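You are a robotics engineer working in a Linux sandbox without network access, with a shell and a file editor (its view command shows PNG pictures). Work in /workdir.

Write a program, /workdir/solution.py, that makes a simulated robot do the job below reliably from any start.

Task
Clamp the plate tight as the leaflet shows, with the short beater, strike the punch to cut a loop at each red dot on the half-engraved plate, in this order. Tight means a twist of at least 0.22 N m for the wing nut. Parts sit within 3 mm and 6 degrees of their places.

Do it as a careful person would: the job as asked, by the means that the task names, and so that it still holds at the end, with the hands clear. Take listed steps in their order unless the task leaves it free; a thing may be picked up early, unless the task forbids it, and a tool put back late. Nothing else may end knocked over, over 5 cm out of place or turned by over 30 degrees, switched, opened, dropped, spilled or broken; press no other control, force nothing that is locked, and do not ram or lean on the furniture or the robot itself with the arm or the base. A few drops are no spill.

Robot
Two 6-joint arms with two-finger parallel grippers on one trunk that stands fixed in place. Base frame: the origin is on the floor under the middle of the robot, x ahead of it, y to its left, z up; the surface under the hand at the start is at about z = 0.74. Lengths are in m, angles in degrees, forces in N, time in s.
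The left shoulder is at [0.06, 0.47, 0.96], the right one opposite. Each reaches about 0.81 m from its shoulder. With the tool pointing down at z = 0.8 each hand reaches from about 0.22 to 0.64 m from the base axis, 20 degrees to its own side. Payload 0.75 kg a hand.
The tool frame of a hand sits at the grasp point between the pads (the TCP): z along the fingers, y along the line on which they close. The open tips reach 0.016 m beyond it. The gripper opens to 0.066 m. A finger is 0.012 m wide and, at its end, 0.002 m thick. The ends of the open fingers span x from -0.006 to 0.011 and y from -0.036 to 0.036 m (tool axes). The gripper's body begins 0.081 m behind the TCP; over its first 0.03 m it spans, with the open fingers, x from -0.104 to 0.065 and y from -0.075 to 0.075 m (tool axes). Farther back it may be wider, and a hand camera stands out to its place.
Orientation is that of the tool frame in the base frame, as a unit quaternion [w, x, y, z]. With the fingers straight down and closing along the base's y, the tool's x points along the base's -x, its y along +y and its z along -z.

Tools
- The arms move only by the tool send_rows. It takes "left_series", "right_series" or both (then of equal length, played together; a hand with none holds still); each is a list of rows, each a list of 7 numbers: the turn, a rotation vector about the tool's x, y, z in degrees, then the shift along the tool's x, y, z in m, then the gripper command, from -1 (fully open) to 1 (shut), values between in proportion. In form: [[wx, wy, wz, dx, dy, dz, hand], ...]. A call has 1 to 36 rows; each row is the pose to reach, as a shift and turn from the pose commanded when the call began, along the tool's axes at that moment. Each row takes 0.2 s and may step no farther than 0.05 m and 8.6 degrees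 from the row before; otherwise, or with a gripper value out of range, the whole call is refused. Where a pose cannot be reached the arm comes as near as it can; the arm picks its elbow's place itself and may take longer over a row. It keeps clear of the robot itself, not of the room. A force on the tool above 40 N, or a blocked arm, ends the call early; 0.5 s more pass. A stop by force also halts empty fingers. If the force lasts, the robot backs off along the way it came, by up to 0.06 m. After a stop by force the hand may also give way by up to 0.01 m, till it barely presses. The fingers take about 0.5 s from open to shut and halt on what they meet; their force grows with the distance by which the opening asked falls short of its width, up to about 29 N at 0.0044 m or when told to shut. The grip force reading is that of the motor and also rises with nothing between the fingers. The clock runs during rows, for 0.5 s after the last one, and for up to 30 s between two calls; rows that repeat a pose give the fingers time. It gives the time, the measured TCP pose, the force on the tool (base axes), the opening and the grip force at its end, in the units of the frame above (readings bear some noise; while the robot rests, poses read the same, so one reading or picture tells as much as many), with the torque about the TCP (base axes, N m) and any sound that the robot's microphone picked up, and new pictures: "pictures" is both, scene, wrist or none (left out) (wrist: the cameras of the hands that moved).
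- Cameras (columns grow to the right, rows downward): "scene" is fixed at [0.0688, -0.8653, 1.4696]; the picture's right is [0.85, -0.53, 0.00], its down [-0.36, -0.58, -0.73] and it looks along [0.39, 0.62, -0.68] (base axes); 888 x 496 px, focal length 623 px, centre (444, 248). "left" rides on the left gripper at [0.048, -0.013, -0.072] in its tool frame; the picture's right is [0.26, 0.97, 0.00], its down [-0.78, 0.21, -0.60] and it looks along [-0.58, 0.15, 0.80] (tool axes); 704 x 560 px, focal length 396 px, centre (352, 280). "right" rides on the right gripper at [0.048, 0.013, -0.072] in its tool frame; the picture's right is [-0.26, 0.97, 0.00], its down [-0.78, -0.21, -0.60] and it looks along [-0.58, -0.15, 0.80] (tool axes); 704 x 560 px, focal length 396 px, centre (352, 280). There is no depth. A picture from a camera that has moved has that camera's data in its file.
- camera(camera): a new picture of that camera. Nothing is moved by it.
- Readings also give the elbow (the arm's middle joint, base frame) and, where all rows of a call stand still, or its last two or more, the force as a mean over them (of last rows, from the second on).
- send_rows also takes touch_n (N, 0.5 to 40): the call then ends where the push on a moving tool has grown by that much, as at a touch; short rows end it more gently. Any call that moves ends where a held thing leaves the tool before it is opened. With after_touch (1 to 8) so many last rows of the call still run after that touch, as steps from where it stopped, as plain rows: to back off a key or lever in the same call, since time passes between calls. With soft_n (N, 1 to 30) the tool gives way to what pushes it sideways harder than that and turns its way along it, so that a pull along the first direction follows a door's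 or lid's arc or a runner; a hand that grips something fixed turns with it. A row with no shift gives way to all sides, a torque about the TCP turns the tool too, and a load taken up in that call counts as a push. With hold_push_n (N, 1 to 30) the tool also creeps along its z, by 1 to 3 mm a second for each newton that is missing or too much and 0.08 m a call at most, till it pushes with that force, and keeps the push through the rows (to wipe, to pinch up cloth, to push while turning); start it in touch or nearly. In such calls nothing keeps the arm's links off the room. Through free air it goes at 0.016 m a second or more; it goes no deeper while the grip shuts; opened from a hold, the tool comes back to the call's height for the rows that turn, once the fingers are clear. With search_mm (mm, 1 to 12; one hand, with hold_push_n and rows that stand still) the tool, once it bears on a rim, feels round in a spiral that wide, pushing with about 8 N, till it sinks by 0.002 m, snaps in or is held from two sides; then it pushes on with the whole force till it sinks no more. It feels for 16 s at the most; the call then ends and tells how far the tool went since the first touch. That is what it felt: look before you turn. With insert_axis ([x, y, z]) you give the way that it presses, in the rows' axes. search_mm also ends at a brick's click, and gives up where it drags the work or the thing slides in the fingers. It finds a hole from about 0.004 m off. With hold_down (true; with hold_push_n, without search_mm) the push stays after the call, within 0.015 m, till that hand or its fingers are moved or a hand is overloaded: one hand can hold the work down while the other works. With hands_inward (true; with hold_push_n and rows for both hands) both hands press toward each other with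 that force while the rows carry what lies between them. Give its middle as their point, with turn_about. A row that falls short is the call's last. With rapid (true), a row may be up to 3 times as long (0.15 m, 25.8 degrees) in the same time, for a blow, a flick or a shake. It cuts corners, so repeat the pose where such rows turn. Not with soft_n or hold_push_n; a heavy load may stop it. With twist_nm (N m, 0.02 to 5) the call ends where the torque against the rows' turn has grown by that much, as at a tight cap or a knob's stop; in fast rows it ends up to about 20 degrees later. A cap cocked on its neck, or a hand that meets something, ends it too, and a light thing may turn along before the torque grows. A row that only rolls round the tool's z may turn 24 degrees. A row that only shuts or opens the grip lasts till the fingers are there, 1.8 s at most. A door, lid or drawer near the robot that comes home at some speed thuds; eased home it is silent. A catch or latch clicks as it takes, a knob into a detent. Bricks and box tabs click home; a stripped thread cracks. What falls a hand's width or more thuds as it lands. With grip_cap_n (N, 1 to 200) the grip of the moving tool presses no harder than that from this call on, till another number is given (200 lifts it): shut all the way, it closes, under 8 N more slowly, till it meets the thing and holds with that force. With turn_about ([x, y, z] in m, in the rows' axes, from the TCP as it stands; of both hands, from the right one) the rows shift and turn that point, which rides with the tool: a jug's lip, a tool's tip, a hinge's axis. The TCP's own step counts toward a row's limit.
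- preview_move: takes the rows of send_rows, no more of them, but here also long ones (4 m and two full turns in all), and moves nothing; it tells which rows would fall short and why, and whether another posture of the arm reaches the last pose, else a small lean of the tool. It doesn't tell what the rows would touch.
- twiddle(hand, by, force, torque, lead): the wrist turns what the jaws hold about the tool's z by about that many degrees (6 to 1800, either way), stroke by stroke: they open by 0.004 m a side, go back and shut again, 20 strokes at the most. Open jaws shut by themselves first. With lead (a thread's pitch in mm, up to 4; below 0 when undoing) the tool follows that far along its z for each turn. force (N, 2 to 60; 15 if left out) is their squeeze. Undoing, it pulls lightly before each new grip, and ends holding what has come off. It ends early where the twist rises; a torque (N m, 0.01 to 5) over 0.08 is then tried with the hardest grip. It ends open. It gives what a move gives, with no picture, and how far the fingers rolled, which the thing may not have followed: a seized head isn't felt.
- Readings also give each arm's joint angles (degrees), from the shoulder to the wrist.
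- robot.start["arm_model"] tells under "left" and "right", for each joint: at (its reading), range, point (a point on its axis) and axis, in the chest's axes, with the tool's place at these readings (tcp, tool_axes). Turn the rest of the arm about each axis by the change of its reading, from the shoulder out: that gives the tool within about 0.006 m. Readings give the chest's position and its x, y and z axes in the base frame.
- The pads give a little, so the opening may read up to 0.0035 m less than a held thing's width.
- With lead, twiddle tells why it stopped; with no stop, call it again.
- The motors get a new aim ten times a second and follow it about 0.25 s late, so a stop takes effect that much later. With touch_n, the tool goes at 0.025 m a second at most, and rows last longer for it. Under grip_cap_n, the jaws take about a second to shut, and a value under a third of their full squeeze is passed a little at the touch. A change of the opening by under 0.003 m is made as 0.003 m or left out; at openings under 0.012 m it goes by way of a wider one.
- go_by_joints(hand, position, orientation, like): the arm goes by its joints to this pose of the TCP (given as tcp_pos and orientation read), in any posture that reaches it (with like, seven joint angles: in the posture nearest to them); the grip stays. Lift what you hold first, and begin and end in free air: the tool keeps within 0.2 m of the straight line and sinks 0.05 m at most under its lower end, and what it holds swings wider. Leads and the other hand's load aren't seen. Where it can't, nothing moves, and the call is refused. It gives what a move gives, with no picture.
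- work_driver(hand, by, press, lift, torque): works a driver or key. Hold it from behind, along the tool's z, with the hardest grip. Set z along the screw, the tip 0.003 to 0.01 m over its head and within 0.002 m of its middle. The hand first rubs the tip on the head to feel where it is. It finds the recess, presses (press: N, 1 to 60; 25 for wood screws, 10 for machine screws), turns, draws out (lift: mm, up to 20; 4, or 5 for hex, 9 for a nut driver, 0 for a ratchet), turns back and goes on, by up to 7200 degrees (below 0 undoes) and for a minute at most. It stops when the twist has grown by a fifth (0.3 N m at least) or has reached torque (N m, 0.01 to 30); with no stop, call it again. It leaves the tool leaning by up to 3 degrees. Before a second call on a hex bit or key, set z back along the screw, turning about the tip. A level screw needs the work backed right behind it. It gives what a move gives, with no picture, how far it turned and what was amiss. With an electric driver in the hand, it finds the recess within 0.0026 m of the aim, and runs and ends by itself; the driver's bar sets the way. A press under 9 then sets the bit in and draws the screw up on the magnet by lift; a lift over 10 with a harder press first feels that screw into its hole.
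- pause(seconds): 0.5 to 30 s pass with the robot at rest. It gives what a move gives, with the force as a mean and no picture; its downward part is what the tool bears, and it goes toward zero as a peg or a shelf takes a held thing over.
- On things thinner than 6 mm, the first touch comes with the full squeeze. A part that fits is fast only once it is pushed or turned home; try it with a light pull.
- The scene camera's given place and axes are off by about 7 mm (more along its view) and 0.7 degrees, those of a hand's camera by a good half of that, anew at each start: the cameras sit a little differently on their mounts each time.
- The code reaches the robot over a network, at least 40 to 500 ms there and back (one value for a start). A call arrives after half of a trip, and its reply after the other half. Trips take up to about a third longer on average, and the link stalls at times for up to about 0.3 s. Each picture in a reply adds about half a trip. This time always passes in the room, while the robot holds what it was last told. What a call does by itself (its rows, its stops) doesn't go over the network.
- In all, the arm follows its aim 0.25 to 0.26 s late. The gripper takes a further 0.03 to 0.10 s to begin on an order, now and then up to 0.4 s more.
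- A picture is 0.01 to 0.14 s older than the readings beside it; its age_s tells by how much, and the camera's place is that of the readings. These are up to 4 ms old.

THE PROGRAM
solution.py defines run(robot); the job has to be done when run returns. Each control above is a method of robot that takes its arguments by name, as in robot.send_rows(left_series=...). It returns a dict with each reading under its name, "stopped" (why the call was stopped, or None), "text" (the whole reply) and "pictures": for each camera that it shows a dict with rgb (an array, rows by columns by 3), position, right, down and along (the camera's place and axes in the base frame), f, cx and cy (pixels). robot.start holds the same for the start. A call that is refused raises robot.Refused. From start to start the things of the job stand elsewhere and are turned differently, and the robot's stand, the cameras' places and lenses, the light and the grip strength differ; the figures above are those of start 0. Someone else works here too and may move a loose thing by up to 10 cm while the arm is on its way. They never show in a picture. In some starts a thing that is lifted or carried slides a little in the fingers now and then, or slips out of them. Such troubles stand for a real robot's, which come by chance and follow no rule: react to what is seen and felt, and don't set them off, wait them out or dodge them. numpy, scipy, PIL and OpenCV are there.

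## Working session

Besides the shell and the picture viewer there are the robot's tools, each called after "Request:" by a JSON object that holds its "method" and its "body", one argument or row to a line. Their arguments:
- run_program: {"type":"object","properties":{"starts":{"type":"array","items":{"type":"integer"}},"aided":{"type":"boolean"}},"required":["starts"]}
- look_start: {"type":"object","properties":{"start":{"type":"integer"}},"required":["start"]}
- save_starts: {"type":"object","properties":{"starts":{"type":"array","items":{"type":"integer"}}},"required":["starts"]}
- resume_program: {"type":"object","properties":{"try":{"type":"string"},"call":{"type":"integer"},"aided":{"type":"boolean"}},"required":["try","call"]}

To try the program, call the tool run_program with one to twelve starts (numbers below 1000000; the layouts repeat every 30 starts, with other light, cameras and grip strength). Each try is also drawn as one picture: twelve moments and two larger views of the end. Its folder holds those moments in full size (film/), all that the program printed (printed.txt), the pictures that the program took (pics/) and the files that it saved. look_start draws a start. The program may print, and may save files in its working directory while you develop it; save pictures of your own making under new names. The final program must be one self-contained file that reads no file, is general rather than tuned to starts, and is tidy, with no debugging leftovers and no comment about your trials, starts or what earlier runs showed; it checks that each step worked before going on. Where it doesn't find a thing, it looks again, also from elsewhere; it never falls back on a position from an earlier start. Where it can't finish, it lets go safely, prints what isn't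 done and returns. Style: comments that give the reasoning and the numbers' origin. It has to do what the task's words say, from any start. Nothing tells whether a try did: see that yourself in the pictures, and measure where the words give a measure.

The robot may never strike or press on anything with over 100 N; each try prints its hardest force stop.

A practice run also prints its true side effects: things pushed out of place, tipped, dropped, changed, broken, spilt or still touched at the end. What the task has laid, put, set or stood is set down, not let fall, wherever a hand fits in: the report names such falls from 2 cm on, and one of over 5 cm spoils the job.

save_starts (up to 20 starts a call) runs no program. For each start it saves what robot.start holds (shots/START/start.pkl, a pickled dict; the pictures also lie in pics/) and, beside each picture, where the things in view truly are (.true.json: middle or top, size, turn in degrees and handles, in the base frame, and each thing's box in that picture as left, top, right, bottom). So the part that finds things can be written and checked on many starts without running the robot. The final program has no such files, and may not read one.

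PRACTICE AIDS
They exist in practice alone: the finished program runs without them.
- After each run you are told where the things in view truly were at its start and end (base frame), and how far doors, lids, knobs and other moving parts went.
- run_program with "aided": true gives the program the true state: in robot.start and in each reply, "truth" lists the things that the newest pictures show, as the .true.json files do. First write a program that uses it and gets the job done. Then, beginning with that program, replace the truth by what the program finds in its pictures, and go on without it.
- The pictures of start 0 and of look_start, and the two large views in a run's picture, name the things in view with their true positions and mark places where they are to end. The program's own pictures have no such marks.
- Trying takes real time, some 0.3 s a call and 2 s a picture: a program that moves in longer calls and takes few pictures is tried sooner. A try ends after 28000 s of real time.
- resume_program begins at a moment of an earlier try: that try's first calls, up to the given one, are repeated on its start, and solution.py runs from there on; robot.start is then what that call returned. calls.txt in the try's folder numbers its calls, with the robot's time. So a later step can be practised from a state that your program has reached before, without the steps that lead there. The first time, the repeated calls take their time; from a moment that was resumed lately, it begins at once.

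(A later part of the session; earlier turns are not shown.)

```bash
cd /workdir; cat src/80_screw.py; cat src/78_build.py
```

```text
# ----------------------------------------------------------------------------------------------
# Turning the wing nuts. An upright hand takes a nut by the tips of its wings and rolls it half a
# turn at a time. Over the far stud the hand has to slant, and a slanted hand can swing only a
# quarter turn round the stud; so there it takes the nut by its tips and by one wing in turn.
# ----------------------------------------------------------------------------------------------

RUN_DOWN = 2150                                 # degrees from where a nut hangs to where it meets the strap
# N m over the reading of a free-running nut. That reading is good to 0.05 N m, so the nut gets 0.22 with room to spare.
TIGHT = 0.35
# The tips span 40.6 mm. Asking 5 mm less gives the full squeeze; but should they slip, the fingers
# do not close past the wings, which would wedge the nut loose again.
ON_TIPS, CLEAR_OF_NUT, HOVER = 35.5 * MM, 58 * MM, 14 * MM
ROLL = np.array([0, 0, 0, 0, 0, 1.0])
STRAP_END = Kind("strap", STRAP, 0, 18, [(pinch((-28, 0, 8), 0, p, 11), steep(p)) for p in PITCHES], HALF_TURN)


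def skew_of(shop, place):
    return wrap(heading((inv(shop.block @ place.pose) @ place.thing.pose)[:3, 0]), 180)


def straighten(shop, place):
    """Turns a strap back that has swung round its stud: the fingers shut on one of its ends,
    square to how it should lie, and give it time to follow if the nut bears on it."""
    strap, kind = place.thing, STRAP_END

    def back():
        return about(pos(strap.pose), turn(2, -np.clip(skew_of(shop, place), -10, 10)))

    square = back()
    station = Station(kind, square @ strap.pose, shop.terrain(strap), (kind.width, kind.wide))
    move = Move(kind, station, station)
    dbg("straighten", move.side, move.cost, skew_of(shop, place) + STRAP_SKEW, angle_between((move.start @ move.grip)[:3, 2], -EZ))
    arm = shop.arms[move.side]
    tool = approach(shop, arm, strap, inv(square) @ move.start @ move.grip, kind.wide) if np.isfinite(move.cost) else None
    if tool is not None:
        arm.descend(arm.line_up(back() @ tool, 7 * MM))
        arm.set_grip(0)
        dbg("squeeze", arm.opening, skew_of(shop, place) + STRAP_SKEW, tru(shop, arm, 'strap', strap.middle))
        arm.send([arm.command] * 30)
        dbg("squeezed", arm.opening, arm.look(), tru(shop, arm, 'strap', strap.middle))
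        arm.set_grip(kind.wide)
        arm.rise(0.04)


class Winding:
    """Works one nut. The hand's `angle` round the stud is zero when it points away from its shoulder."""

    def __init__(self, shop, nut, under):
        """`under`: the place of the strap that the nut bears on."""
        self.shop, self.nut, self.under, self.by_wing = shop, nut, under, False
        self.stud, self.wings = pos(nut.pose)[:2], heading(nut.pose[:3, 0])
        self.turned, self.gap = 0.0, np.inf     # degrees gone, and the height over the strap as last seen
        self.idle = []                          # angles and twists read while the nut ran free
        self.wanted, self.fixes = TIGHT - 0.05, 0
        side = nearest_side(nut.middle)
        self.arm, self.outward = shop.arms[side], heading(nut.middle - SHOULDER[side])
        # The least slant that keeps elbow and wrist well bent. `share` of a stroke is made by swinging
        # round the stud and the rest by rolling, which tips the fingers but needs no reach.
        for self.span, self.share, self.slant in itertools.chain(
                itertools.product([180], [0], range(0, 13, 2)),
                itertools.product([90], (1, 0.9, 0.8, 0.7, 0.6), range(20, 54, 2))):
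            q = ik(side, self.pose(np.array([0, self.span / 2])))
            if q[:, 2].min() > 34 and q[:, 4].min() > 19:
                dbg("winding", side, self.span, self.share, self.slant)
                return
        raise Failed("no hand reaches a nut to turn it")

    @property
    def foot(self):
        return self.shop.block[2, 3] + np.interp(self.turned, [0, RUN_DOWN], [NUT_LOOSE, STRAP_TOP]) * MM

    @property
    def angle(self):
        return wrap(heading(self.arm.tool[:3, 1]) - 90 - self.outward)

    def pose(self, angle):
        """The tool's pose in the grip. A wing is taken in its middle, clear of hub and stud."""
        out, up, depth = np.array((13, 20, 11) if self.by_wing else (0, 21.5, 5) if self.share else (0, 19, 8)) * MM
        rest = np.radians((1 - self.share) * angle)
        roll = np.degrees(np.arctan2(np.sin(rest), np.cos(rest) * np.cos(np.radians(self.slant))))
        return (shift(*self.stud, self.foot + up) @ shift(*-polar(out, self.outward + angle), 0)
                @ pointing(self.outward + self.share * angle, self.slant) @ turn(2, -roll) @ shift(0, 0, -depth))

    def arc(self, first, last, up=0.0):
        """Postures from one angle to another, both included."""
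        angles = np.linspace(first, last, 2 + int(abs(first - last) * self.share / 7.6))
        return [posture(self.arm.side, shift(up * EZ) @ self.pose(angle), self.arm.q) for angle in angles]

    def roll(self, degrees):
        self.arm.ease([self.arm.aim - ROLL * degrees], 0.055)

    def miss(self, angle):
        """How far the pads are from where they should be."""
        return pos((self.arm.tool - self.pose(angle)) @ shift(0.01 * EZ))

    def glance(self):
        """Sees where the nut is for this arm and how its wings stand; tells whether it is seen."""
        nut, view, fits = self.nut, self.arm.look(), []
        guess = shift(*self.stud, self.foot) @ turn(2, self.wings)
        for lag in (0, 25, -25, 50, 75, 100, -50):
            fits.append(fit_shape([view], NUT, guess @ turn(2, lag), freedom([2.5] * 3, [1, 1, 15]),
                                  (22, 14, 8, 5, 3, 3), self.shop.solids(nut.middle, nut)))
            if fits[-1].match > 0.7:
                break
        fit = max(fits, key=lambda fit: fit.match)
        lag = wrap(heading(fit.pose[:3, 0]) - self.wings - 40, 180) + 40
        dbg("glance", nut, view, fit, (pos(fit.pose) - pos(guess)) * 1e3, "lag %.0f" % lag, tru(self.shop, self.arm, 'nut', nut.middle), tru(self.shop, self.arm, 'strap', nut.middle))
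        if fit.match > 0.45:
            self.stud, self.wings = pos(fit.pose)[:2], self.wings + lag
            self.turned = self.turned and max(self.turned - lag, 0)
            self.gap = fit.pose[2, 3] - self.shop.block[2, 3] - STRAP_TOP * MM
            nut.pose = shift(*pos(nut.pose)[:2], self.foot) @ turn(2, self.wings)
            strap = self.under.thing
            below = fit_shape([view], STRAP, shift(*self.stud - pos(strap.pose)[:2], 0) @ strap.pose,
                              freedom([1.5] * 3, [0.5, 0.5, 6]), (18, 11, 7, 4, 3, 3), self.shop.solids(nut.middle, strap))
            dbg("strap", strap, below, wrap(heading((inv(self.shop.block @ self.under.pose) @ below.pose)[:3, 0]), 180) + STRAP_SKEW, np.degrees(np.sqrt(inv(below.information)[5, 5])) if below.match else 0)
            if below.match > 0.5:
                strap.pose = strap.pose @ turn(2, heading((inv(strap.pose) @ below.pose)[:3, 0]))
        return fit.match > 0.45

    def sight(self):
        """Comes to the nut from anywhere."""
        shop, arm, terrain = self.shop, self.arm, self.shop.terrain()
        arm.open_to(MAX_OPENING)
        for angle in (20, -25, 45):
            shop.travel(arm, lookout(shop, arm, self.nut, self.pose(angle), terrain), terrain)
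            if self.glance():
                return
        raise Moved(self.nut)

    def choose(self):
        """Picks the grip that suits the wings; gives the angle at which the stroke begins."""
        wings = self.wings - self.outward
        # For the last strokes the tips are taken askew, so that the squeeze helps the turn.
        lead = 15 * (self.turned > RUN_DOWN - self.span)
        if not self.share:
            return wrap(wings - 110, 180) + 20 + lead
        start = wrap(wings - 8, 90) + 8
        self.by_wing = abs(wrap(wings - start, 180)) < 1
        return min(start + lead * (not self.by_wing), 45)

    def state(self, angle):
        a = self.arm; M = np.array(a.reply[a.side + '_ft_torque'])
        return '%s %.0f w %.1f G %.0f Mz %.2f miss %s dq %s' % ('WING' if self.by_wing else 'tips', angle, a.opening * 1e3, a.reply[a.side + '_grasp_force'], M[2], (self.miss(angle) * 1e3).round(1), a.q - a.aim)

    def take(self):
        """Swings back and takes the nut; gives the angle there, or None if that went amiss."""
        arm, start = self.arm, self.choose()
        arm.open_to(CLEAR_OF_NUT)
        if self.share or abs(self.miss(self.angle)).max() > 4 * MM:
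            # Coming down to the hover leaves the shoulder's friction taken up for the last bit.
            arm.follow(self.arc(self.angle, start, HOVER + 8 * MM) + [arm.dipped(self.arc(start, start)[0], -HOVER)], 0.03)
        else:
            self.roll(start - self.angle)
        dbg("hover", self.state(start))
        if not self.glance():
            return self.sight()
        start = self.choose()
        if abs(start - self.angle) > 30:
            return None
        if abs(self.miss(start)).max() > 2.5 * MM:
            arm.descend(arm.line_up(self.pose(start), HOVER - 2 * MM, 0.01 * EZ, 1.5 * MM), speed=0.006)
        elif abs(start - self.angle) > 3:
            self.roll(start - self.angle)
        if abs(self.miss(start)).max() > 4 * MM:
            dbg("MISS", self.state(start))
            return None
        arm.set_grip(0 if self.by_wing else ON_TIPS)
        dbg("grip", self.state(start))
        least, most = (1.5, 8) if self.by_wing else (33, 44)
        if least * MM < arm.opening < most * MM:
            return start
        return arm.set_grip(CLEAR_OF_NUT)

    def twist(self, angle):
        """The twist on the nut: the reading, less what the joints' friction gave at this angle before."""
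        reading = self.arm.reply[self.arm.side + "_ft_torque"][2]
        angles, readings = np.array(self.idle or [(0, reading)]).T
        weights = np.exp(-0.5 * ((angles - angle) / 8) ** 2) + 1e-3
        if self.turned < RUN_DOWN - self.span - 50 and reading < TIGHT:
            self.idle.append((angle, reading))
        return reading - np.average(readings, weights=weights)

    def stroke(self):
        """Turns the nut as far as the hand goes, or till it resists. Gives the twist that it bore
        if it was TIGHT or the grip gave way, and else zero."""
        arm, start = self.arm, self.take()
        if start is None:
            return 0.0
        last = -self.span / 2
        angle, up, twists, openings, gave = start, 0.0, [0.0], [arm.opening], False
        try:
            while angle > last and max(twists) < TIGHT and not gave:
                # Till it has caught the thread, the nut is kept down so that it stays on its stud.
                loose, late = self.turned < 200, self.turned + start - angle > RUN_DOWN - 30
                # Once it bears, the twist grows by 0.01 N m a degree, and the strap creeps as long as that lasts.
                step = (8 if max(twists) > TIGHT / 2 else 15) if late else 16 if loose or self.share else 31
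                step = min(step, angle - last)
                if self.share:
                    # A hand that sagged as it swings would come to bear on the strap.
                    up = -3 * MM if loose else np.clip(up - 0.6 * self.miss(angle)[2], -2 * MM, 6 * MM)
                    arm.ease(self.arc(angle, angle - step, up)[1:], 0.02)
                else:
                    self.roll(-step)
                angle -= step
                twists.append(self.twist(angle))
                openings.append(arm.opening)
                gave = (arm.opening > min(openings) + 1.5 * MM if self.by_wing else arm.opening < max(openings) - 1.5 * MM)
                if self.miss(angle)[2] * (1 if loose else -1) > 5.5 * MM:
                    break
        except Lost:
            gave = True
        self.wings, self.turned = self.wings - start + self.angle, self.turned + start - self.angle
        if max(twists) > TIGHT / 2:
            arm.relax()
        with contextlib.suppress(Lost):
            arm.set_grip(CLEAR_OF_NUT)
        dbg("stroke", int(self.turned), gave, np.array(twists[1:]), *([(np.array(openings) * 1e3).round(1)] if self.turned > RUN_DOWN else []))
        return max(twists) if gave or max(twists) >= TIGHT else 0.0

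    def mind_strap(self, skew, play):
        """Straightens the strap if it lies more than `play` degrees off that skew; tells whether it had to."""
        if abs(skew_of(self.shop, self.under) + STRAP_SKEW - skew) < play + 0.3 * self.fixes:
            return False
        self.fixes += 1
        self.arm.rise(0.03)
        straighten(self.shop, self.under)
        self.sight()
        return True

    def wind(self, tight):
        """Runs the nut down till it is just short of the strap, or tightens it."""
        self.sight()
        for _ in range(60):
            if not tight and self.turned > RUN_DOWN - 200:
                return self.arm.rise(0.03)
            try:
                self.mind_strap(STRAP_SKEW, 2.3 if tight and self.turned < RUN_DOWN - 50 else 10)
                twist = self.stroke()
                if twist > self.wanted:
                    self.arm.rise(0.03)
                    self.sight()
                    # Seen from close by, a nut looks up to 2.5 mm higher than it is.
                    if self.turned > RUN_DOWN - 300 and self.gap < 4 * MM and not self.mind_strap(0, 4.5):
                        return
                elif twist:
                    # A grip that gives way early is tried anew; weak fingers may get no further than this.
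                    self.wanted = max(self.wanted - 0.025, 0.22)
            except (Lost, Stopped) as trouble:
                if isinstance(trouble, Moved) and trouble.thing is self.nut:
                    raise
                self.arm.open_to(CLEAR_OF_NUT)
                get_clear(self.shop, trouble)
                self.sight()
        raise Failed("a nut does not get tight")


def tighten_clamp(shop, places):
    """All nuts are run down before any is tightened, so that the plate is not tipped."""
    straps, nuts = ([place for place in places if place.name == name] for name in ("strap", "nut"))
    windings = {place: Winding(shop, place.thing, under) for place, under in zip(nuts, straps)}
    steps = [(place, False) for place in nuts[::-1]] + [(place, True) for place in nuts]
    for attempt in range(len(steps) + 3):
        place, tight = steps[0]
        try:
            windings[place].wind(tight)
            steps.pop(0)
        except Moved as trouble:                # it has come off its stud
            recover(shop, place.thing, trouble)
            place.thing.placed = False
            fit_part(shop, place)
            windings[place] = Winding(shop, place.thing, windings[place].under)
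        if not steps:
            return
    raise Failed("a nut keeps coming off its stud")


# ----------------------------------------------------------------------------------------------
# Putting the clamp together
# ----------------------------------------------------------------------------------------------

def get_clear(shop, trouble):
    """After a stop or a slip: lifts the hands that are down at work. Gives the things that are missing."""
    note("trouble:", trouble)
    dbg("TROUBLE", trouble)
    dropped = [trouble.thing] if isinstance(trouble, Moved) else []
    for arm in shop.arms.values():
        with contextlib.suppress(Lost, Stopped):
            arm.send([arm.command] * 3)         # the fingers get time to shut on nothing
        if arm.hold and not arm.hold.firm:
            dropped.append(arm.hold.thing)
            arm.hold.thing.pose = arm.hold.pose
            arm.hold, arm.load = None, 0.0
            dbg("dropped", dropped[-1], arm.look(), pos(dropped[-1].pose), tru(shop, arm, dropped[-1].name))
        if arm.tool[2, 3] < TABLE + 0.2 and arm is not shop.waiting:
            with contextlib.suppress(Lost, Stopped):
                arm.rise(0.04)
    return dropped


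def recover(shop, thing, trouble, place=None):
    """Gets back to empty hands, and to knowing where a thing is. It may have got into its place after all."""
    for attempt in range(3):
        get_clear(shop, trouble)
        try:
            for arm in shop.arms.values():
                if arm.hold:
                    put_back(arm.hold)
            if place and np.linalg.norm((thing.middle - pos(shop.block @ place.pose))[:2]) < 0.02:
                last, poses = thing.pose, shop.block @ place.pose @ KINDS[thing.name].alike
                thing.pose = poses[np.argmin(angle_between(poses[:, :3, 0], last[:3, 0]))]
                with contextlib.suppress(Lost):
                    return place.claim(thing, inspect(shop, shop.nearest_arm(thing.middle), thing, 3, False))
            return shop.find_again(thing)
        except (Lost, Stopped) as again:
            trouble = again
    raise Failed(f"trouble with a {thing.name}: {trouble}")


def start_station(shop, thing, terrain):
    kind = KINDS[thing.name]
    return Station(kind, thing.pose, terrain, (kind.width, kind.wide))


def fetch(shop, thing):
    """Brings a part that is too far or too cramped to an easier spot, or else a part that is in its way."""
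    neighbours = [t for t in shop.things if t.name in SMALL_PARTS and not t.placed and t is not thing]
    for part in [thing] + [t for t in neighbours if np.linalg.norm(t.middle - thing.middle) < 0.12]:
        kind, terrain = KINDS[part.name], shop.terrain(part)
        move = plan_fetch(kind, part.pose, terrain, shop.terrain(), shop.block, shop.rng)
        sweep = not move and plan_rake(kind, part.pose, terrain, shop.block, shop.rng)
        if move or sweep:
            if move: dbg("fetch", part, move.kind.exact, move.side, move.cost, pos(move.start), pos(move.end))
            else: dbg("rake", part, sweep.side, sweep.cost, pos(part.pose) * 1e3, sweep.way * 1e3, angle_between(sweep.tool[:3, 2], -EZ), (pos(sweep.tool @ shift(FINGER_END))[2] - TABLE) * 1e3)
            try:
                if sweep:
                    rake(shop, part, sweep)
                elif hold := take(shop, part, move):
                    set_down(hold, move.end, move.settle)
            except (Lost, Stopped) as trouble:
                recover(shop, part, trouble)
            return True
    return False


def fetch_early(shop, places):
    """Fetches the parts that the finished clamp would shut off, while the block is still bare."""
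    clamp = [(KINDS[place.name].shape, shop.block @ place.pose) for place in places]
    for thing in [t for t in shop.things if t.name in SMALL_PARTS]:
        for attempt in range(8):
            if start_station(shop, thing, Terrain(shop.standing(thing) + clamp)).least < 3 or not fetch(shop, thing):
                break


def goal_station(shop, place, thing):
    kind, (poses, slack) = KINDS[place.name], place.choices()
    for aim in (1, 0):                          # parts are put by sight, and may brush a stud if need be
        goal = Station(kind, shop.block @ poses, Terrain(shop.standing(thing), aim), (kind.width, kind.loose), slack)
        if np.isfinite(goal.least):
            return goal
    raise Failed(f"no hand reaches the place of a {place.name}")


def fit_part(shop, place):
    """Brings a part into its place and sees that it sits there."""
    kind = KINDS[place.name]
    spare = [t for t in shop.things if t.name == place.name and not t.placed]
    goal = goal_station(shop, place, spare[0])
    starts = [start_station(shop, t, shop.terrain(t)) for t in spare]
    thing = spare[np.argmin([min(Move(kind, start, goal).cost, start.least + 10) for start in starts])]
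    for attempt in range(14):
        try:
            terrain = shop.terrain(thing)
            start = start_station(shop, thing, terrain)
            move = np.isfinite(start.least) and plan_move(kind, start, goal_station(shop, place, thing), terrain, shop.block, shop.rng)
            if not move:
                if not fetch(shop, thing):
                    shop.find_again(thing)      # it may not lie quite as it seemed
                continue
            dbg("plan", thing, move.side, move.settle is None, move.cost, move.total, move.searched,
                int(angle_between((move.start @ move.grip)[:3, 2], -EZ)), int(angle_between((move.end @ move.grip)[:3, 2], -EZ)))
            hold = take(shop, thing, move)
            if hold and move.settle is not None:
                set_down(hold, move.end, move.settle)
            elif hold:
                end = inv(shop.block) @ move.end
                insert(hold, end, place.entry + place.pose[2, 3] - end[2, 3])
                thing.pose = shift(0, 0, place.pose[2, 3] - end[2, 3]) @ move.end
                place.claim(thing, inspect(shop, hold.arm, thing, 0.8 if place.entry else 3))
        except (Lost, Stopped) as trouble:
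            recover(shop, thing, trouble, place)
        if thing.placed:
            return
    raise Failed(f"a {place.name} could not be brought into its place")
```

```bash
cd /workdir; cat log.sh; for s in 139 141; do echo == $s; grep -n "STATE\|GIVE" runs/071_start$s/log.txt | tail -4; done; W=170 ./log.sh 071 139 | tail -75
```

```text
#!/bin/bash
# log.sh RUN [START] : condensed log
d=$(ls -d /workdir/runs/${1}_start${2:-*} | tail -1); cat $d/log.txt | sed 's/np.float64//g; s/  */ /g; s/\[ /[/g' | cut -c1-${W:-160}
== 139
271:[410 797s] STATE p10 at call 410
291:[437 852s] STATE p11 at call 437
1074:[1727 2856s] GIVE UP a nut does not get tight
1075:[1727 2856s] STATE last at call 1727
== 141
307:[505 982s] STATE p10 at call 505
325:[530 1033s] STATE p11 at call 530
1049:[1762 2950s] GIVE UP a nut does not get tight
1050:[1762 2950s] STATE last at call 1762
[1680 2787s] strap strap m0.99/78 -12.09 0.405
[1681 2788s] line_up 0 0.5913 0.2178
[1682 2789s] descend 0 -0.124 -0.1647 1.705 12.59
[1685 2793s] grip WING -7 w 4.0 G 22 Mz -0.05 miss [-0.8 -0.5 -2.8] dq [-0. -0.1 -0. -0.21 0.1 0.18]
[1688 2798s] stroke 2302 True [0.19] [4. 6.3]
[1689 2799s] hover WING -21 w 58.0 G 0 Mz -0.20 miss [2.3 1.5 15.9] dq [0.12 -0.04 -0.07 -0.97 0.24 0.87]
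[1690 2800s] glance nut m0.99/70 [0.51 -0.01 0.81] lag 14 [106.3 5.2 64.9] y29.0 t0 [106.4 4.2 45.9] y167.0 t0 #192
[1690 2800s] strap strap m0.77/60 -12.32 0.514
[1691 2802s] line_up 0 0.425 0.2421
[1692 2803s] descend 0 0.5 0.2686 1.11 11.01
[1695 2807s] grip WING -7 w 4.0 G 22 Mz -0.06 miss [-0.8 -0.4 0.2] dq [-0.01 -0.29 0.26 0.4 -0.2 -0.59]
[1698 2811s] stroke 2303 True [0.2] [4. 6.3]
[1699 2813s] straighten left inf -12.32 40.23
[1701 2817s] glance nut m0.75/65 [-0.56 0.7 0.57] lag 15 [106.3 5.2 64.9] y29.0 t0 [106.4 4.2 45.9] y167.0 t0 #193
[1701 2817s] strap strap m1.00/76 -12.39 0.6196
[1702 2820s] hover WING -8 w 58.0 G 0 Mz -0.12 miss [1.9 1.7 16.7] dq [0.11 -0.2 -0.07 -0.79 0.26 0.61]
[1703 2821s] glance nut m0.85/54 [-0.37 -0.97 1.08] lag -0 [106.3 5.2 64.9] y29.0 t0 [106.4 4.2 45.9] y167.0 t0 #194
[1703 2821s] strap strap m1.00/78 -12.37 0.4076
[1704 2822s] line_up 0 0.9698 0.3874
[1705 2823s] descend 0 -0.2029 -0.1542 2.388 15.74
[1707 2826s] grip WING -8 w 4.0 G 22 Mz 0.10 miss [0.8 0.3 0.1] dq [-0.14 -0.21 0.1 -0.02 -0.39 -0. ]
[1710 2831s] stroke 2303 True [0.2] [4. 6.3]
[1711 2832s] hover WING -22 w 58.0 G 0 Mz -0.18 miss [1.5 0.8 18. ] dq [0.12 -0.39 0.09 -0.5 0.53 0.56]
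[1712 2833s] glance nut m0.99/69 [0.93 0.09 0.77] lag 14 [106.3 5.2 64.9] y29.0 t0 [106.4 4.2 45.9] y167.0 t0 #195
[1712 2833s] strap strap m0.73/60 -12.62 0.4832
[1713 2836s] line_up 0 0.4924 0.2847
[1715 2838s] descend 1 0.5 0.06692 1.067 11.69
[1718 2841s] grip WING -8 w 4.0 G 22 Mz 0.15 miss [-0.2 0.3 0.7] dq [-0.16 -0.17 -0.08 1.93 -0.22 -2.08]
[1721 2846s] stroke 2304 True [0.23] [4. 6.3]
[1724 2851s] glance nut m0.80/66 [-0.8 0.76 0.77] lag 15 [106.3 5.2 64.9] y28.0 t0 [106.4 4.2 45.9] y167.0 t0 #196
[1724 2851s] strap strap m1.00/89 -12.57 0.61
[1725 2853s] straighten left inf -12.57 40.22
[1727 2856s] glance nut m0.80/65 [0.04 -0.01 0.69] lag -0 [106.3 5.2 64.9] y28.0 t0 [106.4 4.2 45.9] y167.0 t0 #197
[1727 2856s] strap strap m1.00/80 -12.69 0.6101
[1727 2856s] GIVE UP a nut does not get tight
[1727 2856s] STATE last at call 1727
[1730 2866s] end #198
[1730 2866s] straps [-57. 98.7 45.9] y-58.0 t0 [-55.4 -88.3 45.9] y-119.0 t0 [106.4 4.2 45.9] y167.0 t0
[1733 2876s] glance nut m0.79/66 [0.15 -0.05 0.88] lag 0 [106.3 5.2 64.9] y28.0 t0 [106.4 4.2 45.9] y167.0 t0 #199
[1733 2876s] strap strap m0.99/82 -12.63 0.6035
[1733 2876s] before [106.4 4.2 45.9] y167.0 t0
[1733 2876s] straighten left inf -3 40.22
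[1735 2879s] glance nut m0.79/66 [0.02 0.08 0.41] lag -0 [106.3 5.2 64.9] y28.0 t0 [106.4 4.2 45.9] y167.0 t0 #200
[1735 2879s] strap strap m1.00/84 -3.099 0.6129
[1736 2882s] hover WING -8 w 58.0 G 0 Mz -0.09 miss [1.6 1.9 16.6] dq [0.13 -0.18 -0.19 -0.29 0.5 0.22]
[1737 2883s] glance nut m0.87/54 [-0.47 -0.85 1.03] lag -0 [106.3 5.2 64.9] y28.0 t0 [106.4 4.2 45.9] y167.0 t0 #201
[1737 2883s] strap strap m0.99/77 -3.061 0.4139
[1738 2884s] line_up 0 1.093 0.3669
[1739 2885s] descend 0 -0.1455 -0.1275 1.902 15.93
[1741 2888s] grip WING -8 w 4.0 G 22 Mz 0.13 miss [0.9 0.3 0.2] dq [-0.17 -0.27 0.32 -0.3 -0.7 0.3 ]
[1744 2892s] stroke 2304 True [0.21] [4. 6.3]
[1744 2892s] after 0.2098
[1747 2898s] glance nut m0.89/65 [0.36 0.81 1.04] lag 15 [106.3 5.2 64.9] y28.0 t0 [106.4 4.2 45.9] y167.0 t0 #202
[1747 2898s] strap strap m1.00/98 -3.046 0.6427
[1750 2909s] glance nut m0.98/95 [0.4 -0.55 1.18] lag 1 [-56. 98.7 65.9] y-47.0 t0 [-57. 98.7 45.9] y-58.0 t0 #203
[1750 2909s] strap strap m1.00/64 1.926 0.3239
[1750 2909s] before [-57. 98.7 45.9] y-58.0 t0
[1750 2909s] straighten left 1.756 -3 9.552
[1752 2913s] take strap m0.98/61 [1.6 -0.6 0.5] #204
[1756 2920s] line_up 2 0.4929 0.3823
[1757 2921s] descend 0 0.1408 0.04875 1.674 5.173
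[1759 2924s] squeeze 0.0175 -3.216 [-56.9 97.7 45.9] y-53.0 t0
[1761 2931s] squeezed 0.0175 [-55.9 97.7 45.9] y-53.0 t0 #205
[1765 2938s] glance nut m0.99/89 [-0.12 -0.13 1.17] lag 0 [-56. 98.7 65.9] y-47.0 t0 [-55.9 97.7 45.9] y-53.0 t0 #206
[1765 2938s] strap strap m1.00/66 2.024 0.3035
[1766 2940s] hover tips 91 w 58.0 G 0 Mz -0.01 miss [1. -3.1 13.6] dq [-0.04 0.08 -0.08 -0.26 -0.05 0.12]
[1767 2941s] glance nut m0.97/87 [-0.41 0.57 1.02] lag -0 [-56. 98.7 65.9] y-47.0 t0 [-55.9 97.7 45.9] y-53.0 t0 #207
[1767 2941s] strap strap m1.00/78 1.993 0.3022
[1769 2944s] line_up 2 0.872 0.3283
[1773 2948s] descend 3 0.5 -0.4218 1.142 13.61
[1775 2951s] grip tips 91 w 40.8 G 22 Mz -0.01 miss [0.4 0.3 -1.9] dq [0.02 0.17 -0.7 0. 0.68 -0.1 ]
[1782 2960s] stroke 2140 False [0.01 0.03 -0.02 -0.01 0.03 -0.02]
[1782 2960s] after 0
[1785 2967s] glance nut m0.95/65 [0.07 -0.96 1.21] lag 1 [-56. 98.7 64.9] y133.0 t0 [-56.9 97.7 45.9] y-53.0 t0 #208
[1785 2967s] strap strap m0.98/64 2.116 0.3391
```

```bash
cd /workdir; W=200 ./log.sh 071 139 | grep -n "winding\|stroke\|straighten\|squeeze\|TROUBLE\|glance" | awk '/glance/{g=$0; sub(/.*lag /,"lag ",g); next} {sub(/^[0-9]*:/,""); print $0 " || " g}' | sed 's/\[[-0-9. ]*\] y/y/g; s/ t0//g' | cut -c1-150 | tail -92 | head -64
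```

```text
[934 1605s] stroke 1155 False [-0.02 -0.01 -0.04 0.01 -0.04 -0. ] || lag 0 y172.0 y-178.0 #105
[948 1631s] stroke 1245 False [-0.01 0. -0.05 0. 0.07 0.01] || lag 1 y82.0 y-178.0 #106
[963 1657s] stroke 1334 False [0.05 0.03 -0.01 0.01 -0.09 -0.02] || lag 1 y-8.0 y-178.0 #107
[979 1684s] stroke 1425 False [0.05 -0.02 -0.04 0.12 0.08 -0.16] || lag -1 y-98.0 y-178.0 #108
[994 1710s] stroke 1514 False [-0.02 0.01 -0.01 0.05 0.03 0.04] || lag 1 y172.0 y-178.0 #109
[1007 1735s] stroke 1604 False [-0.06 -0.06 -0.02 0.07 0.06 0.06] || lag -0 y83.0 y-178.0 #110
[1021 1760s] stroke 1693 False [0. -0. -0.06 -0.01 0.02 0.03] || lag 0 y-8.0 y-178.0 #111
[1036 1786s] stroke 1785 False [0.03 0.02 -0.06 0.08 0.03 -0.23] || lag -2 y-98.0 y-178.0 #112
[1051 1813s] stroke 1874 False [0.01 0.07 -0.01 0.02 -0. 0.05] || lag 1 y172.0 y-178.0 #113
[1066 1839s] stroke 1965 False [0.07 0.03 -0.07 -0.01 0.01 0. ] || lag -2 y82.0 y-178.0 #114
[1084 1869s] stroke 2054 False [-0.01 -0.07 -0.03 -0. -0.01 0.04] || lag -0 y-8.0 y-178.0 #116
[1099 1895s] stroke 2144 False [-0.08 -0.07 -0.04 0.07 0.12 0.06] || lag -1 y-98.0 y-178.0 #117
[1113 1921s] stroke 2234 False [-0. 0.06 0.01 0.07 0.05 0.11] [40.8 40.8 40.8 40.8 40.8 40.8 40.8] || lag -0 y173.0 y-178.0 #118
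[1127 1943s] stroke 2270 True [0.2 0.21 0.16 0.08] [4. 4.5 4.7 5.5 7. ] || lag 2 y85.0 y-179.0 #119
[1138 1957s] stroke 2272 True [0.2] [4. 6.3] || lag 13 y60.0 y179.0 #120
[1147 1970s] stroke 2273 True [0.16] [4. 6.3] || lag 13 y59.0 y179.0 #121
[1155 1981s] stroke 2273 True [0.17] [4. 6.] || lag 14 y58.0 y178.0 #122
[1164 1994s] stroke 2274 True [0.16] [4. 6.3] || lag 14 y58.0 y178.0 #123
[1173 2007s] stroke 2274 True [0.15] [4. 6.3] || lag 14 y57.0 y178.0 #124
[1182 2019s] stroke 2274 True [0.2] [4. 6.] || lag 14 y57.0 y178.0 #125
[1190 2031s] stroke 2276 True [0.17] [4. 6.3] || lag 13 y56.0 y177.0 #126
[1198 2044s] stroke 2276 True [0.13] [4. 6.3] || lag 14 y55.0 y177.0 #127
[1206 2056s] stroke 2277 True [0.17] [4. 6.] || lag 14 y55.0 y177.0 #128
[1214 2068s] stroke 2278 True [0.16] [4. 6.3] || lag 14 y54.0 y177.0 #129
[1224 2083s] stroke 2278 True [0.2] [4. 6.3] || lag 14 y53.0 y176.0 #130
[1232 2096s] stroke 2279 True [0.12] [4. 6.] || lag 14 y52.0 y176.0 #131
[1241 2110s] stroke 2280 True [0.11] [4. 6.] || lag 14 y52.0 y176.0 #132
[1250 2124s] stroke 2280 True [0.13] [4. 6.3] || lag 14 y52.0 y176.0 #133
[1258 2137s] stroke 2281 True [0.09] [4. 6.] || lag 14 y51.0 y175.0 #134
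[1266 2150s] stroke 2281 True [0.14] [4. 6.] || lag 14 y50.0 y175.0 #135
[1275 2164s] stroke 2282 True [0.12] [4. 6.] || lag 14 y50.0 y175.0 #136
[1285 2179s] stroke 2282 True [0.13] [4. 6.3] || lag 14 y49.0 y175.0 #137
[1295 2194s] stroke 2283 True [0.16] [4. 6.3] || lag 14 y49.0 y174.0 #138
[1303 2208s] stroke 2283 True [0.1] [4. 6.] || lag 14 y48.0 y174.0 #139
[1312 2222s] stroke 2285 True [0.2] [4. 6.3] || lag 13 y47.0 y174.0 #140
[1321 2238s] stroke 2285 True [0.16] [4. 6.] || lag 14 y47.0 y174.0 #141
[1330 2252s] stroke 2286 True [0.23] [4. 6.] || lag 14 y46.0 y173.0 #142
[1334 2259s] straighten left inf -6.403 40.31 || lag 14 y45.0 y173.0 #143
[1344 2274s] stroke 2286 True [0.19] [4. 6.] || lag -0 y45.0 y173.0 #145
[1352 2288s] stroke 2288 True [0.16] [4. 6.3] || lag 13 y44.0 y173.0 #146
[1363 2304s] stroke 2288 True [0.21] [4. 6.] || lag 14 y44.0 y173.0 #147
[1372 2319s] stroke 2289 True [0.18] [4. 6.] || lag 14 y43.0 y172.0 #148
[1382 2336s] stroke 2289 True [0.17] [4. 6.3] || lag 14 y43.0 y172.0 #149
[1393 2352s] stroke 2290 True [0.19] [4. 6.] || lag 14 y42.0 y172.0 #150
[1405 2370s] stroke 2291 True [0.19] [4. 6.] || lag 14 y42.0 y172.0 #151
[1416 2387s] stroke 2291 True [0.21] [4. 6.3] || lag 14 y41.0 y172.0 #152
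[1426 2403s] stroke 2292 True [0.19] [4. 6.3] || lag 14 y40.0 y171.0 #153
[1427 2404s] straighten left inf -8.454 40.28 || lag 14 y40.0 y171.0 #153
[1439 2422s] stroke 2292 True [0.23] [4. 6.] || lag -0 y40.0 y171.0 #155
[1443 2428s] straighten left inf -8.55 40.28 || lag 14 y39.0 y171.0 #156
[1454 2444s] stroke 2293 True [0.18] [4. 6.3] || lag -0 y39.0 y171.0 #158
[1466 2462s] stroke 2294 True [0.19] [4. 6.3] || lag 14 y39.0 y171.0 #159
[1467 2463s] straighten left inf -8.925 40.28 || lag 14 y39.0 y171.0 #159
[1478 2480s] stroke 2295 True [0.18] [4. 6.] || lag -0 y38.0 y170.0 #161
[1490 2498s] stroke 2295 True [0.18] [4. 6.3] || lag 14 y37.0 y170.0 #162
[1491 2499s] straighten left inf -9.362 40.27 || lag 14 y37.0 y170.0 #162
[1502 2516s] stroke 2295 True [0.25] [4. 6.3] || lag -0 y37.0 y170.0 #164
[1506 2523s] straighten left inf -9.567 40.27 || lag 14 y36.0 y170.0 #165
[1516 2540s] stroke 2296 True [0.15] [4. 6.] || lag -0 y36.0 y170.0 #167
[1529 2557s] stroke 2297 True [0.22] [4. 6.] || lag 14 y36.0 y170.0 #168
[1533 2564s] straighten left inf -10.06 40.26 || lag 15 y35.0 y170.0 #169
[1544 2581s] stroke 2297 True [0.17] [4. 6.3] || lag -0 y35.0 y170.0 #171
[1556 2598s] stroke 2298 True [0.22] [4. 6.3] || lag 14 y35.0 y169.0 #172
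[1557 2600s] straighten left inf -10.27 40.26 || lag 14 y35.0 y169.0 #172
```

```bash
cd /workdir; W=200 ./log.sh 071 141 | grep -n "winding\|stroke\|straighten\|squeeze\|TROUBLE\|glance" | awk '/glance/{g=$0; sub(/.*lag /,"lag ",g); next} {sub(/^[0-9]*:/,""); print $0 " || " g}' | sed 's/\[[-0-9. ]*\] y/y/g; s/ t0//g' | cut -c1-150 | tail -92 | head -80
```

```text
[740 1320s] stroke 341 False [0.03 -0. 0.04 -0.01 -0.02 -0.02 -0.02 -0.03 0.04 0.01 0.02 -0.02] || lag -1 y-49.0 y121.0 #88
[750 1334s] stroke 521 False [0.01 0.03 0.03 -0.02 0.03 0.01] || lag -0 y133.0 y121.0 #89
[764 1355s] stroke 702 False [0. 0. 0.02 0.04 -0.02 0.02] || lag 0 y-48.0 y121.0 #90
[776 1374s] stroke 882 False [0. -0.03 -0.01 0.01 0.02 0.01] || lag 0 y132.0 y121.0 #91
[792 1395s] stroke 1062 False [-0.02 -0. -0.04 -0. 0.01 0. ] || lag 1 y-48.0 y121.0 #92
[807 1415s] stroke 1242 False [0.01 -0.05 0.03 0.01 -0.01 -0.01] || lag 0 y132.0 y121.0 #93
[817 1430s] stroke 1422 False [0.03 0.05 -0.07 0.02 -0.02 -0.02] || lag 1 y-48.0 y121.0 #94
[827 1444s] stroke 1602 False [-0.01 -0. 0.01 -0.02 0.02 -0.01] || lag 0 y132.0 y121.0 #95
[837 1458s] stroke 1782 False [-0.01 0.01 -0.02 -0.01 -0.01 -0.01] || lag 1 y-47.0 y121.0 #96
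[854 1481s] stroke 1962 False [-0.03 -0.03 -0.02 -0.03 -0.02 -0.01] || lag 1 y132.0 y121.0 #97
[869 1510s] stroke 24 False [0. 0.07] || lag 1 y105.0 y2.0 #99
[883 1536s] stroke 112 False [0.14 -0.11 -0.18 -0.03 -0.1 0.02] || lag 3 y84.0 y2.0 #100
[895 1559s] stroke 204 False [-0.13 0. 0.01 0.09 0.03 0.05] || lag -2 y-9.0 y2.0 #101
[911 1588s] stroke 295 False [-0.06 0.01 -0.01 0. -0.01 -0. ] || lag -2 y-100.0 y2.0 #102
[924 1611s] stroke 385 False [-0.04 -0.09 -0.01 0.05 0.07 -0.01] || lag -0 y171.0 y2.0 #103
[940 1639s] stroke 475 False [-0.03 -0.01 -0.05 0.06 0.05 -0.13] || lag -1 y81.0 y2.0 #104
[957 1667s] stroke 564 False [0.01 -0.01 -0.01 0.03 0.03 0.01] || lag 1 y-8.0 y2.0 #105
[972 1694s] stroke 655 False [0.01 -0.02 -0.1 -0.07 -0.05 0.01] || lag -1 y-98.0 y2.0 #106
[986 1719s] stroke 744 False [-0. -0.09 -0.02 0.05 -0.01 0.05] || lag -0 y170.0 y2.0 #107
[1000 1745s] stroke 834 False [0.01 0.03 -0.05 -0.03 0.03 0. ] || lag -1 y81.0 y2.0 #108
[1017 1774s] stroke 925 False [0.02 0.02 -0.02 0.03 -0.01 0.03] || lag -1 y-9.0 y2.0 #109
[1032 1801s] stroke 1015 False [0.04 -0.01 -0.08 -0.04 -0.1 -0.05] || lag -0 y-99.0 y2.0 #110
[1046 1826s] stroke 1105 False [0.03 0. 0.03 0.05 0.03 0.01] || lag -1 y171.0 y2.0 #111
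[1062 1854s] stroke 1195 False [-0.07 -0.02 0.02 -0.02 0.04 0.02] || lag -2 y80.0 y2.0 #112
[1077 1880s] stroke 1285 False [-0.01 -0.02 -0.02 0.01 0.02 0.01] || lag 0 y-9.0 y2.0 #113
[1093 1909s] stroke 1374 False [0.02 -0. -0.09 0.03 0.12 0.15] || lag -1 y-99.0 y2.0 #114
[1109 1936s] stroke 1463 False [-0.05 -0.04 -0.02 0.06 0.01 0.04] || lag 2 y172.0 y2.0 #115
[1124 1963s] stroke 1554 False [-0.03 -0.02 0.03 0.06 0.07 0.01] || lag -1 y82.0 y2.0 #116
[1141 1992s] stroke 1645 False [0.03 0.02 -0.03 0. -0. 0.03] || lag -0 y-8.0 y2.0 #117
[1155 2017s] stroke 1733 False [0.01 0.09 -0.03 0.03 -0.01 -0.02] || lag 2 y-97.0 y2.0 #118
[1170 2043s] stroke 1824 False [0.03 0.01 0.01 0.07 0.01 0.04] || lag -1 y171.0 y2.0 #119
[1185 2070s] stroke 1914 False [0.01 -0.08 0.06 0.05 0.17 0.1 ] || lag -2 y80.0 y2.0 #120
[1198 2094s] stroke 2005 False [-0.02 -0.02 -0.02 0.02 0.07 0.01] || lag 0 y-8.0 y2.0 #121
[1215 2123s] stroke 2095 False [-0.07 -0.06 -0. 0.14 0.16 0.15] || lag 0 y-99.0 y2.0 #123
[1229 2148s] stroke 2184 False [-0.02 0.05 -0.04 0.01 0.05 0.07] [40.8 40.8 40.8 40.8 40.8 40.8 40.8] || lag 1 y173.0 y2.0 #124
[1247 2178s] stroke 2275 False [0.04 0.08 0.06 0.2 0.21 0.14 0.28 0.24] [3.9 3.9 3.9 3.9 4.2 4.2 4.5 4.5 4.8] || lag -1 y82.0 y2.0 #125
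[1255 2192s] stroke 2284 True [-0.09] [40.8 38.7] || lag 6 y-2.0 y-1.0 #126
[1265 2206s] stroke 2284 True [-0.04] [40.8 38.4] || lag 15 y-2.0 y-1.0 #127
[1275 2220s] stroke 2283 True [-0.05] [40.8 38.7] || lag 15 y-2.0 y-1.0 #128
[1284 2232s] stroke 2284 True [-0.04] [40.8 38.7] || lag 15 y-2.0 y-1.0 #129
[1294 2246s] stroke 2284 True [-0.06] [40.8 38.1] || lag 15 y-2.0 y-1.0 #130
[1304 2259s] stroke 2284 True [-0.05] [40.8 38.7] || lag 16 y-2.0 y-1.0 #131
[1311 2270s] stroke 2284 True [-0.11] [40.8 38.7] || lag 15 y-2.0 y-1.0 #132
[1320 2282s] stroke 2284 True [-0.11] [40.8 38.7] || lag 15 y-3.0 y-1.0 #133
[1332 2298s] stroke 2284 True [-0.07] [40.8 38.7] || lag 15 y-3.0 y-1.0 #134
[1343 2313s] stroke 2285 True [-0.1] [40.8 39. ] || lag 15 y-3.0 y-1.0 #135
[1354 2329s] stroke 2300 True [0.04] [40.8 39.9] || lag 15 y-3.0 y-1.0 #136
[1367 2349s] stroke 2274 False [0.29] [3.9 4.8] || lag -0 y6.0 y-1.0 #138
[1379 2369s] stroke 2297 True [-0.07] [40.8 39.6] || lag 6 y-2.0 y-2.0 #139
[1390 2385s] stroke 2283 True [-0.15] [40.8 39. ] || lag 30 y-1.0 y-2.0 #140
[1400 2400s] stroke 2299 True [-0.01] [40.8 39.6] || lag 14 y-2.0 y-2.0 #141
[1413 2419s] stroke 2274 False [0.21] [3.9 4.5] || lag -1 y4.0 y-2.0 #143
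[1423 2437s] stroke 2299 True [0.03] [40.8 39.6] || lag 5 y-3.0 y-2.0 #144
[1435 2454s] stroke 2299 True [0.02] [40.8 39.6] || lag 30 y-3.0 y-2.0 #145
[1447 2472s] stroke 2299 True [0.] [40.8 39.9] || lag 30 y-3.0 y-2.0 #146
[1458 2489s] stroke 2299 True [-0.37] [40.8 39.9] || lag 30 y-3.0 y-3.0 #147
[1469 2505s] stroke 2300 True [-0.1] [40.8 39.9] || lag 29 y-4.0 y-3.0 #148
[1481 2523s] stroke 2300 True [0.04] [40.8 39.9] || lag 30 y-4.0 y-3.0 #149
[1491 2538s] stroke 2300 True [-0.07] [40.8 39.9] || lag 30 y-4.0 y-3.0 #150
[1502 2554s] stroke 2301 True [-0.03] [40.8 39.9] || lag 30 y-4.0 y-3.0 #151
[1512 2569s] stroke 2301 True [-0.11] [40.8 39.9] || lag 30 y-5.0 y-3.0 #152
[1525 2589s] stroke 2274 False [0.28] [3.9 4.5] || lag 0 y6.0 y-3.0 #154
[1535 2606s] stroke 2283 True [-0.08] [40.8 39. ] || lag 6 y-2.0 y-4.0 #155
[1544 2619s] stroke 2283 True [-0.06] [40.8 38.7] || lag 15 y-2.0 y-4.0 #156
[1551 2629s] stroke 2283 True [-0.03] [40.8 38.7] || lag 15 y-2.0 y-4.0 #157
[1564 2646s] stroke 2284 True [-0.11] [40.8 38.7] || lag 14 y-2.0 y-4.0 #158
[1573 2660s] stroke 2299 True [-0.04] [40.8 39.6] || lag 15 y-3.0 y-4.0 #159
[1585 2679s] stroke 2274 False [0.26] [3.9 4.8] || lag -0 y5.0 y-4.0 #161
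[1595 2697s] stroke 2283 True [-0.07] [40.8 38.7] || lag 5 y-2.0 y-4.0 #162
[1606 2712s] stroke 2283 True [-0.11] [40.8 38.7] || lag 15 y-2.0 y-4.0 #163
[1614 2723s] stroke 2284 True [-0.15] [40.8 38.7] || lag 15 y-2.0 y-5.0 #164
[1624 2737s] stroke 2299 True [0.03] [40.8 39.6] || lag 14 y-2.0 y-5.0 #165
[1635 2754s] stroke 2299 True [0.01] [40.8 39.6] || lag 30 y-3.0 y-5.0 #166
[1646 2771s] stroke 2274 False [0.24] [3.9 4.8] || lag -0 y5.0 y-5.0 #168
[1657 2789s] stroke 2283 True [-0.03] [40.8 38.7] || lag 6 y-2.0 y-5.0 #169
[1666 2801s] stroke 2283 True [-0.08] [40.8 38.7] || lag 15 y-2.0 y-5.0 #170
[1676 2814s] stroke 2283 True [-0.19] [40.8 38.7] || lag 15 y-2.0 y-5.0 #171
[1684 2827s] stroke 2298 True [0.05] [40.8 39.6] || lag 14 y-2.0 y-5.0 #172
[1703 2853s] stroke 2298 True [-0.02] [40.8 39.6] || lag 0 y-2.0 y-5.0 #174
[1716 2873s] stroke 2274 False [0.21] [3.9 4.5] || lag -0 y5.0 y-5.0 #176
```

```bash
cd /workdir; grep -n "NUT\b\|NUT =\|STRAP =\|STUD\|NUT_LOOSE\|STRAP_TOP\|FINGER" src/20_shapes.py src/65_places.py src/10_kin.py | head -30; sed -n '/^NUT = /,+8p;/^FINGER = /,+8p' src/20_shapes.py; grep -h "winding" runs/0[67]*/log.txt | grep " 90 " | sed 's/.*winding//' | sort | uniq -c; for d in runs/07[01]_* runs/06[5-9]_*; do echo -n "$d: "; grep -h "grip WING" $d/log.txt 2>/dev/null | sed 's/.* G \([0-9]*\) .*/\1/' | sort | uniq -c | tr '\n' ' '; echo; done | grep -v ": $"
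```

```text
src/20_shapes.py:96:STUD_CIRCLE, STUD_HEIGHT, SOCKET_CIRCLE, SOCKET_HEIGHT, SCREW_CIRCLE = 108, 68.4, 135, 9.5, 125
src/20_shapes.py:111:        seen.append(Solid(lathe([(3.85, 0), (3.85, STUD_HEIGHT - 1), (2.9, STUD_HEIGHT)],
src/20_shapes.py:112:                                polar(STUD_CIRCLE, a), 24), stud_contrast))
src/20_shapes.py:146:STRAP = Shape([Solid(box((-34, 34), (-9, 9), (0, 12)), BLUE)],
src/20_shapes.py:149:NUT = Shape([Solid(lathe([(9.7, 0), (7.8, 10.8)], n=32), GOLD)]
src/20_shapes.py:165:FINGER_END = np.array([7.8, 0, 16]) * MM        # the corner on the camera's side, which is the lower one
src/20_shapes.py:166:FINGER = Solid(np.concatenate([box((2.8 - w, 2.8 + w), y, (z,)) for w, y, z in (
src/20_shapes.py:168:SLIM_FINGER = Solid(np.r_[box((-2.0, 7.7), (0, 2.1), (16,)), box((-28.5, 34.2), (7.0,), (-60,)),
src/20_shapes.py:170:FINGER_EDGES = (((16.3, 18.9, -25), (7.9, 2.5, 15)), ((6.7, 0.07, 16), (-1, -0.05, 15.7)),
src/20_shapes.py:190:            + [(Shape([FINGER]), frames[5] @ T) for T in both_fingers(opening)])
src/65_places.py:45:STRAP_TOP, NUT_LOOSE = 52, 59.3                 # mm; a nut slides down its stud that far by itself
src/65_places.py:52:            + [Place("strap", a, STUD_CIRCLE, 40, STUD_HEIGHT - 40, STRAP_SKEW) for a in STATIONS]
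src/65_places.py:53:            + [Place("nut", a, STUD_CIRCLE, NUT_LOOSE + 1, STUD_HEIGHT - NUT_LOOSE - 1) for a in STATIONS])
NUT = Shape([Solid(lathe([(9.7, 0), (7.8, 10.8)], n=32), GOLD)]
            + [Solid([(s * x, y, z) for x, z in WING for y in (-2.3, 2.3)], GOLD) for s in (1, -1)])
BEATER = Shape([Solid(np.concatenate([beater_section(*s) for s in sections]), BROWN) for sections in (
    ((125, 27.3, 44.3, 10, 5.5), (123.3, 27.3, 44.3, 10, 1.7), (119, 27.3, 44.3, 10), (68, 26.5, 43.3, 10),
     (-64, 15.9, 31, 7.5)),
    ((-63, 15.9, 31, 7.5), (-122, 15.8, 28.5, 7.5), (-125, 15.8, 28.5, 7.5, 2)))], blur=2)
PUNCH = Shape([Solid(lathe([(1, 10), (3.7, 21), (4.7, 30), (5.45, 46), (6.7, 97)], n=24), TEAL),
               Solid(lathe([(6.7, 97), (8.1, 113), (8.2, 117), (6.2, 119.3), (3, 120)], n=24)),
               Solid(lathe([(0.3, 0), (1, 10)], n=24))], blur=1.6)
FINGER = Solid(np.concatenate([box((2.8 - w, 2.8 + w), y, (z,)) for w, y, z in (
    (5, (0, 2), 16), (11, (0, 10), 0), (24, (3.5, 26), -30), (31, (5, 38), -46), (24, (7, 40), -66))]))
SLIM_FINGER = Solid(np.r_[box((-2.0, 7.7), (0, 2.1), (16,)), box((-28.5, 34.2), (7.0,), (-60,)),
                          box((-18, 23.6), (33.3,), (-60,))], (-1, 0, 0))
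FINGER_EDGES = (((16.3, 18.9, -25), (7.9, 2.5, 15)), ((6.7, 0.07, 16), (-1, -0.05, 15.7)),
                ((-2.4, 0.05, 14.7), (-16.3, 3.8, -25)))
HAND_BODY = [Solid(box((-26, 22), (-88, 88), (-93, -64))),                        # rail
             Solid(np.r_[box((20, 66), (-25, 25), (-86, -72)), box((40, 62), (-22, 22), (-64,))]),  # camera
             Solid(np.r_[box((-126, -40), (-38, 38), (-130, -108)), box((-116, -96), (-38, 38), (-88,))]),
      1  left 90 0.8 44
      1  left 90 1 32
      1  left 90 1 34
      1  right 90 1 32
      3  right 90 1 44
      3  right 90 1 46
runs/071_start123:      14 30 
runs/071_start133:       3 32       9 33       1 34 
runs/071_start136:       1 32      11 33 
runs/071_start138:      12 33 
runs/071_start139:      69 22       1 23 
runs/071_start141:       2 24      17 25       2 26 
runs/071_start142:       1 26      11 27       1 28 
runs/071_start145:       2 26      10 27 
runs/071_start146:       1 32      14 33 
runs/071_start148:       4 20      42 21       1 22 
```

```bash
cd /workdir; cat tmp/m.py; python3 tmp/m.py 71:139 2 1 194 195
```

```text
import sys,cv2,glob,numpy as np
# m.py run cols scale names...
r=glob.glob('/workdir/runs/%03d_*'%int(sys.argv[1].split(':')[0])+(sys.argv[1].split(':')[1] if ':' in sys.argv[1] else ''))[0]; cols=int(sys.argv[2]); sc=float(sys.argv[3])
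ims=[cv2.imread(r+'/d%03d.jpg'%int(n) if n.isdigit() else r+'/'+n) for n in sys.argv[4:]]
ims=[cv2.resize(i,None,fx=sc,fy=sc,interpolation=cv2.INTER_AREA) for i in ims]
h=max(i.shape[0] for i in ims); w=max(i.shape[1] for i in ims); M=np.zeros(((len(ims)+cols-1)//cols*h,cols*w,3),np.uint8)
for k,i in enumerate(ims): M[k//cols*h:k//cols*h+i.shape[0],k%cols*w:k%cols*w+i.shape[1]]=i
cv2.imwrite('/workdir/tmp/a.png',M)
```

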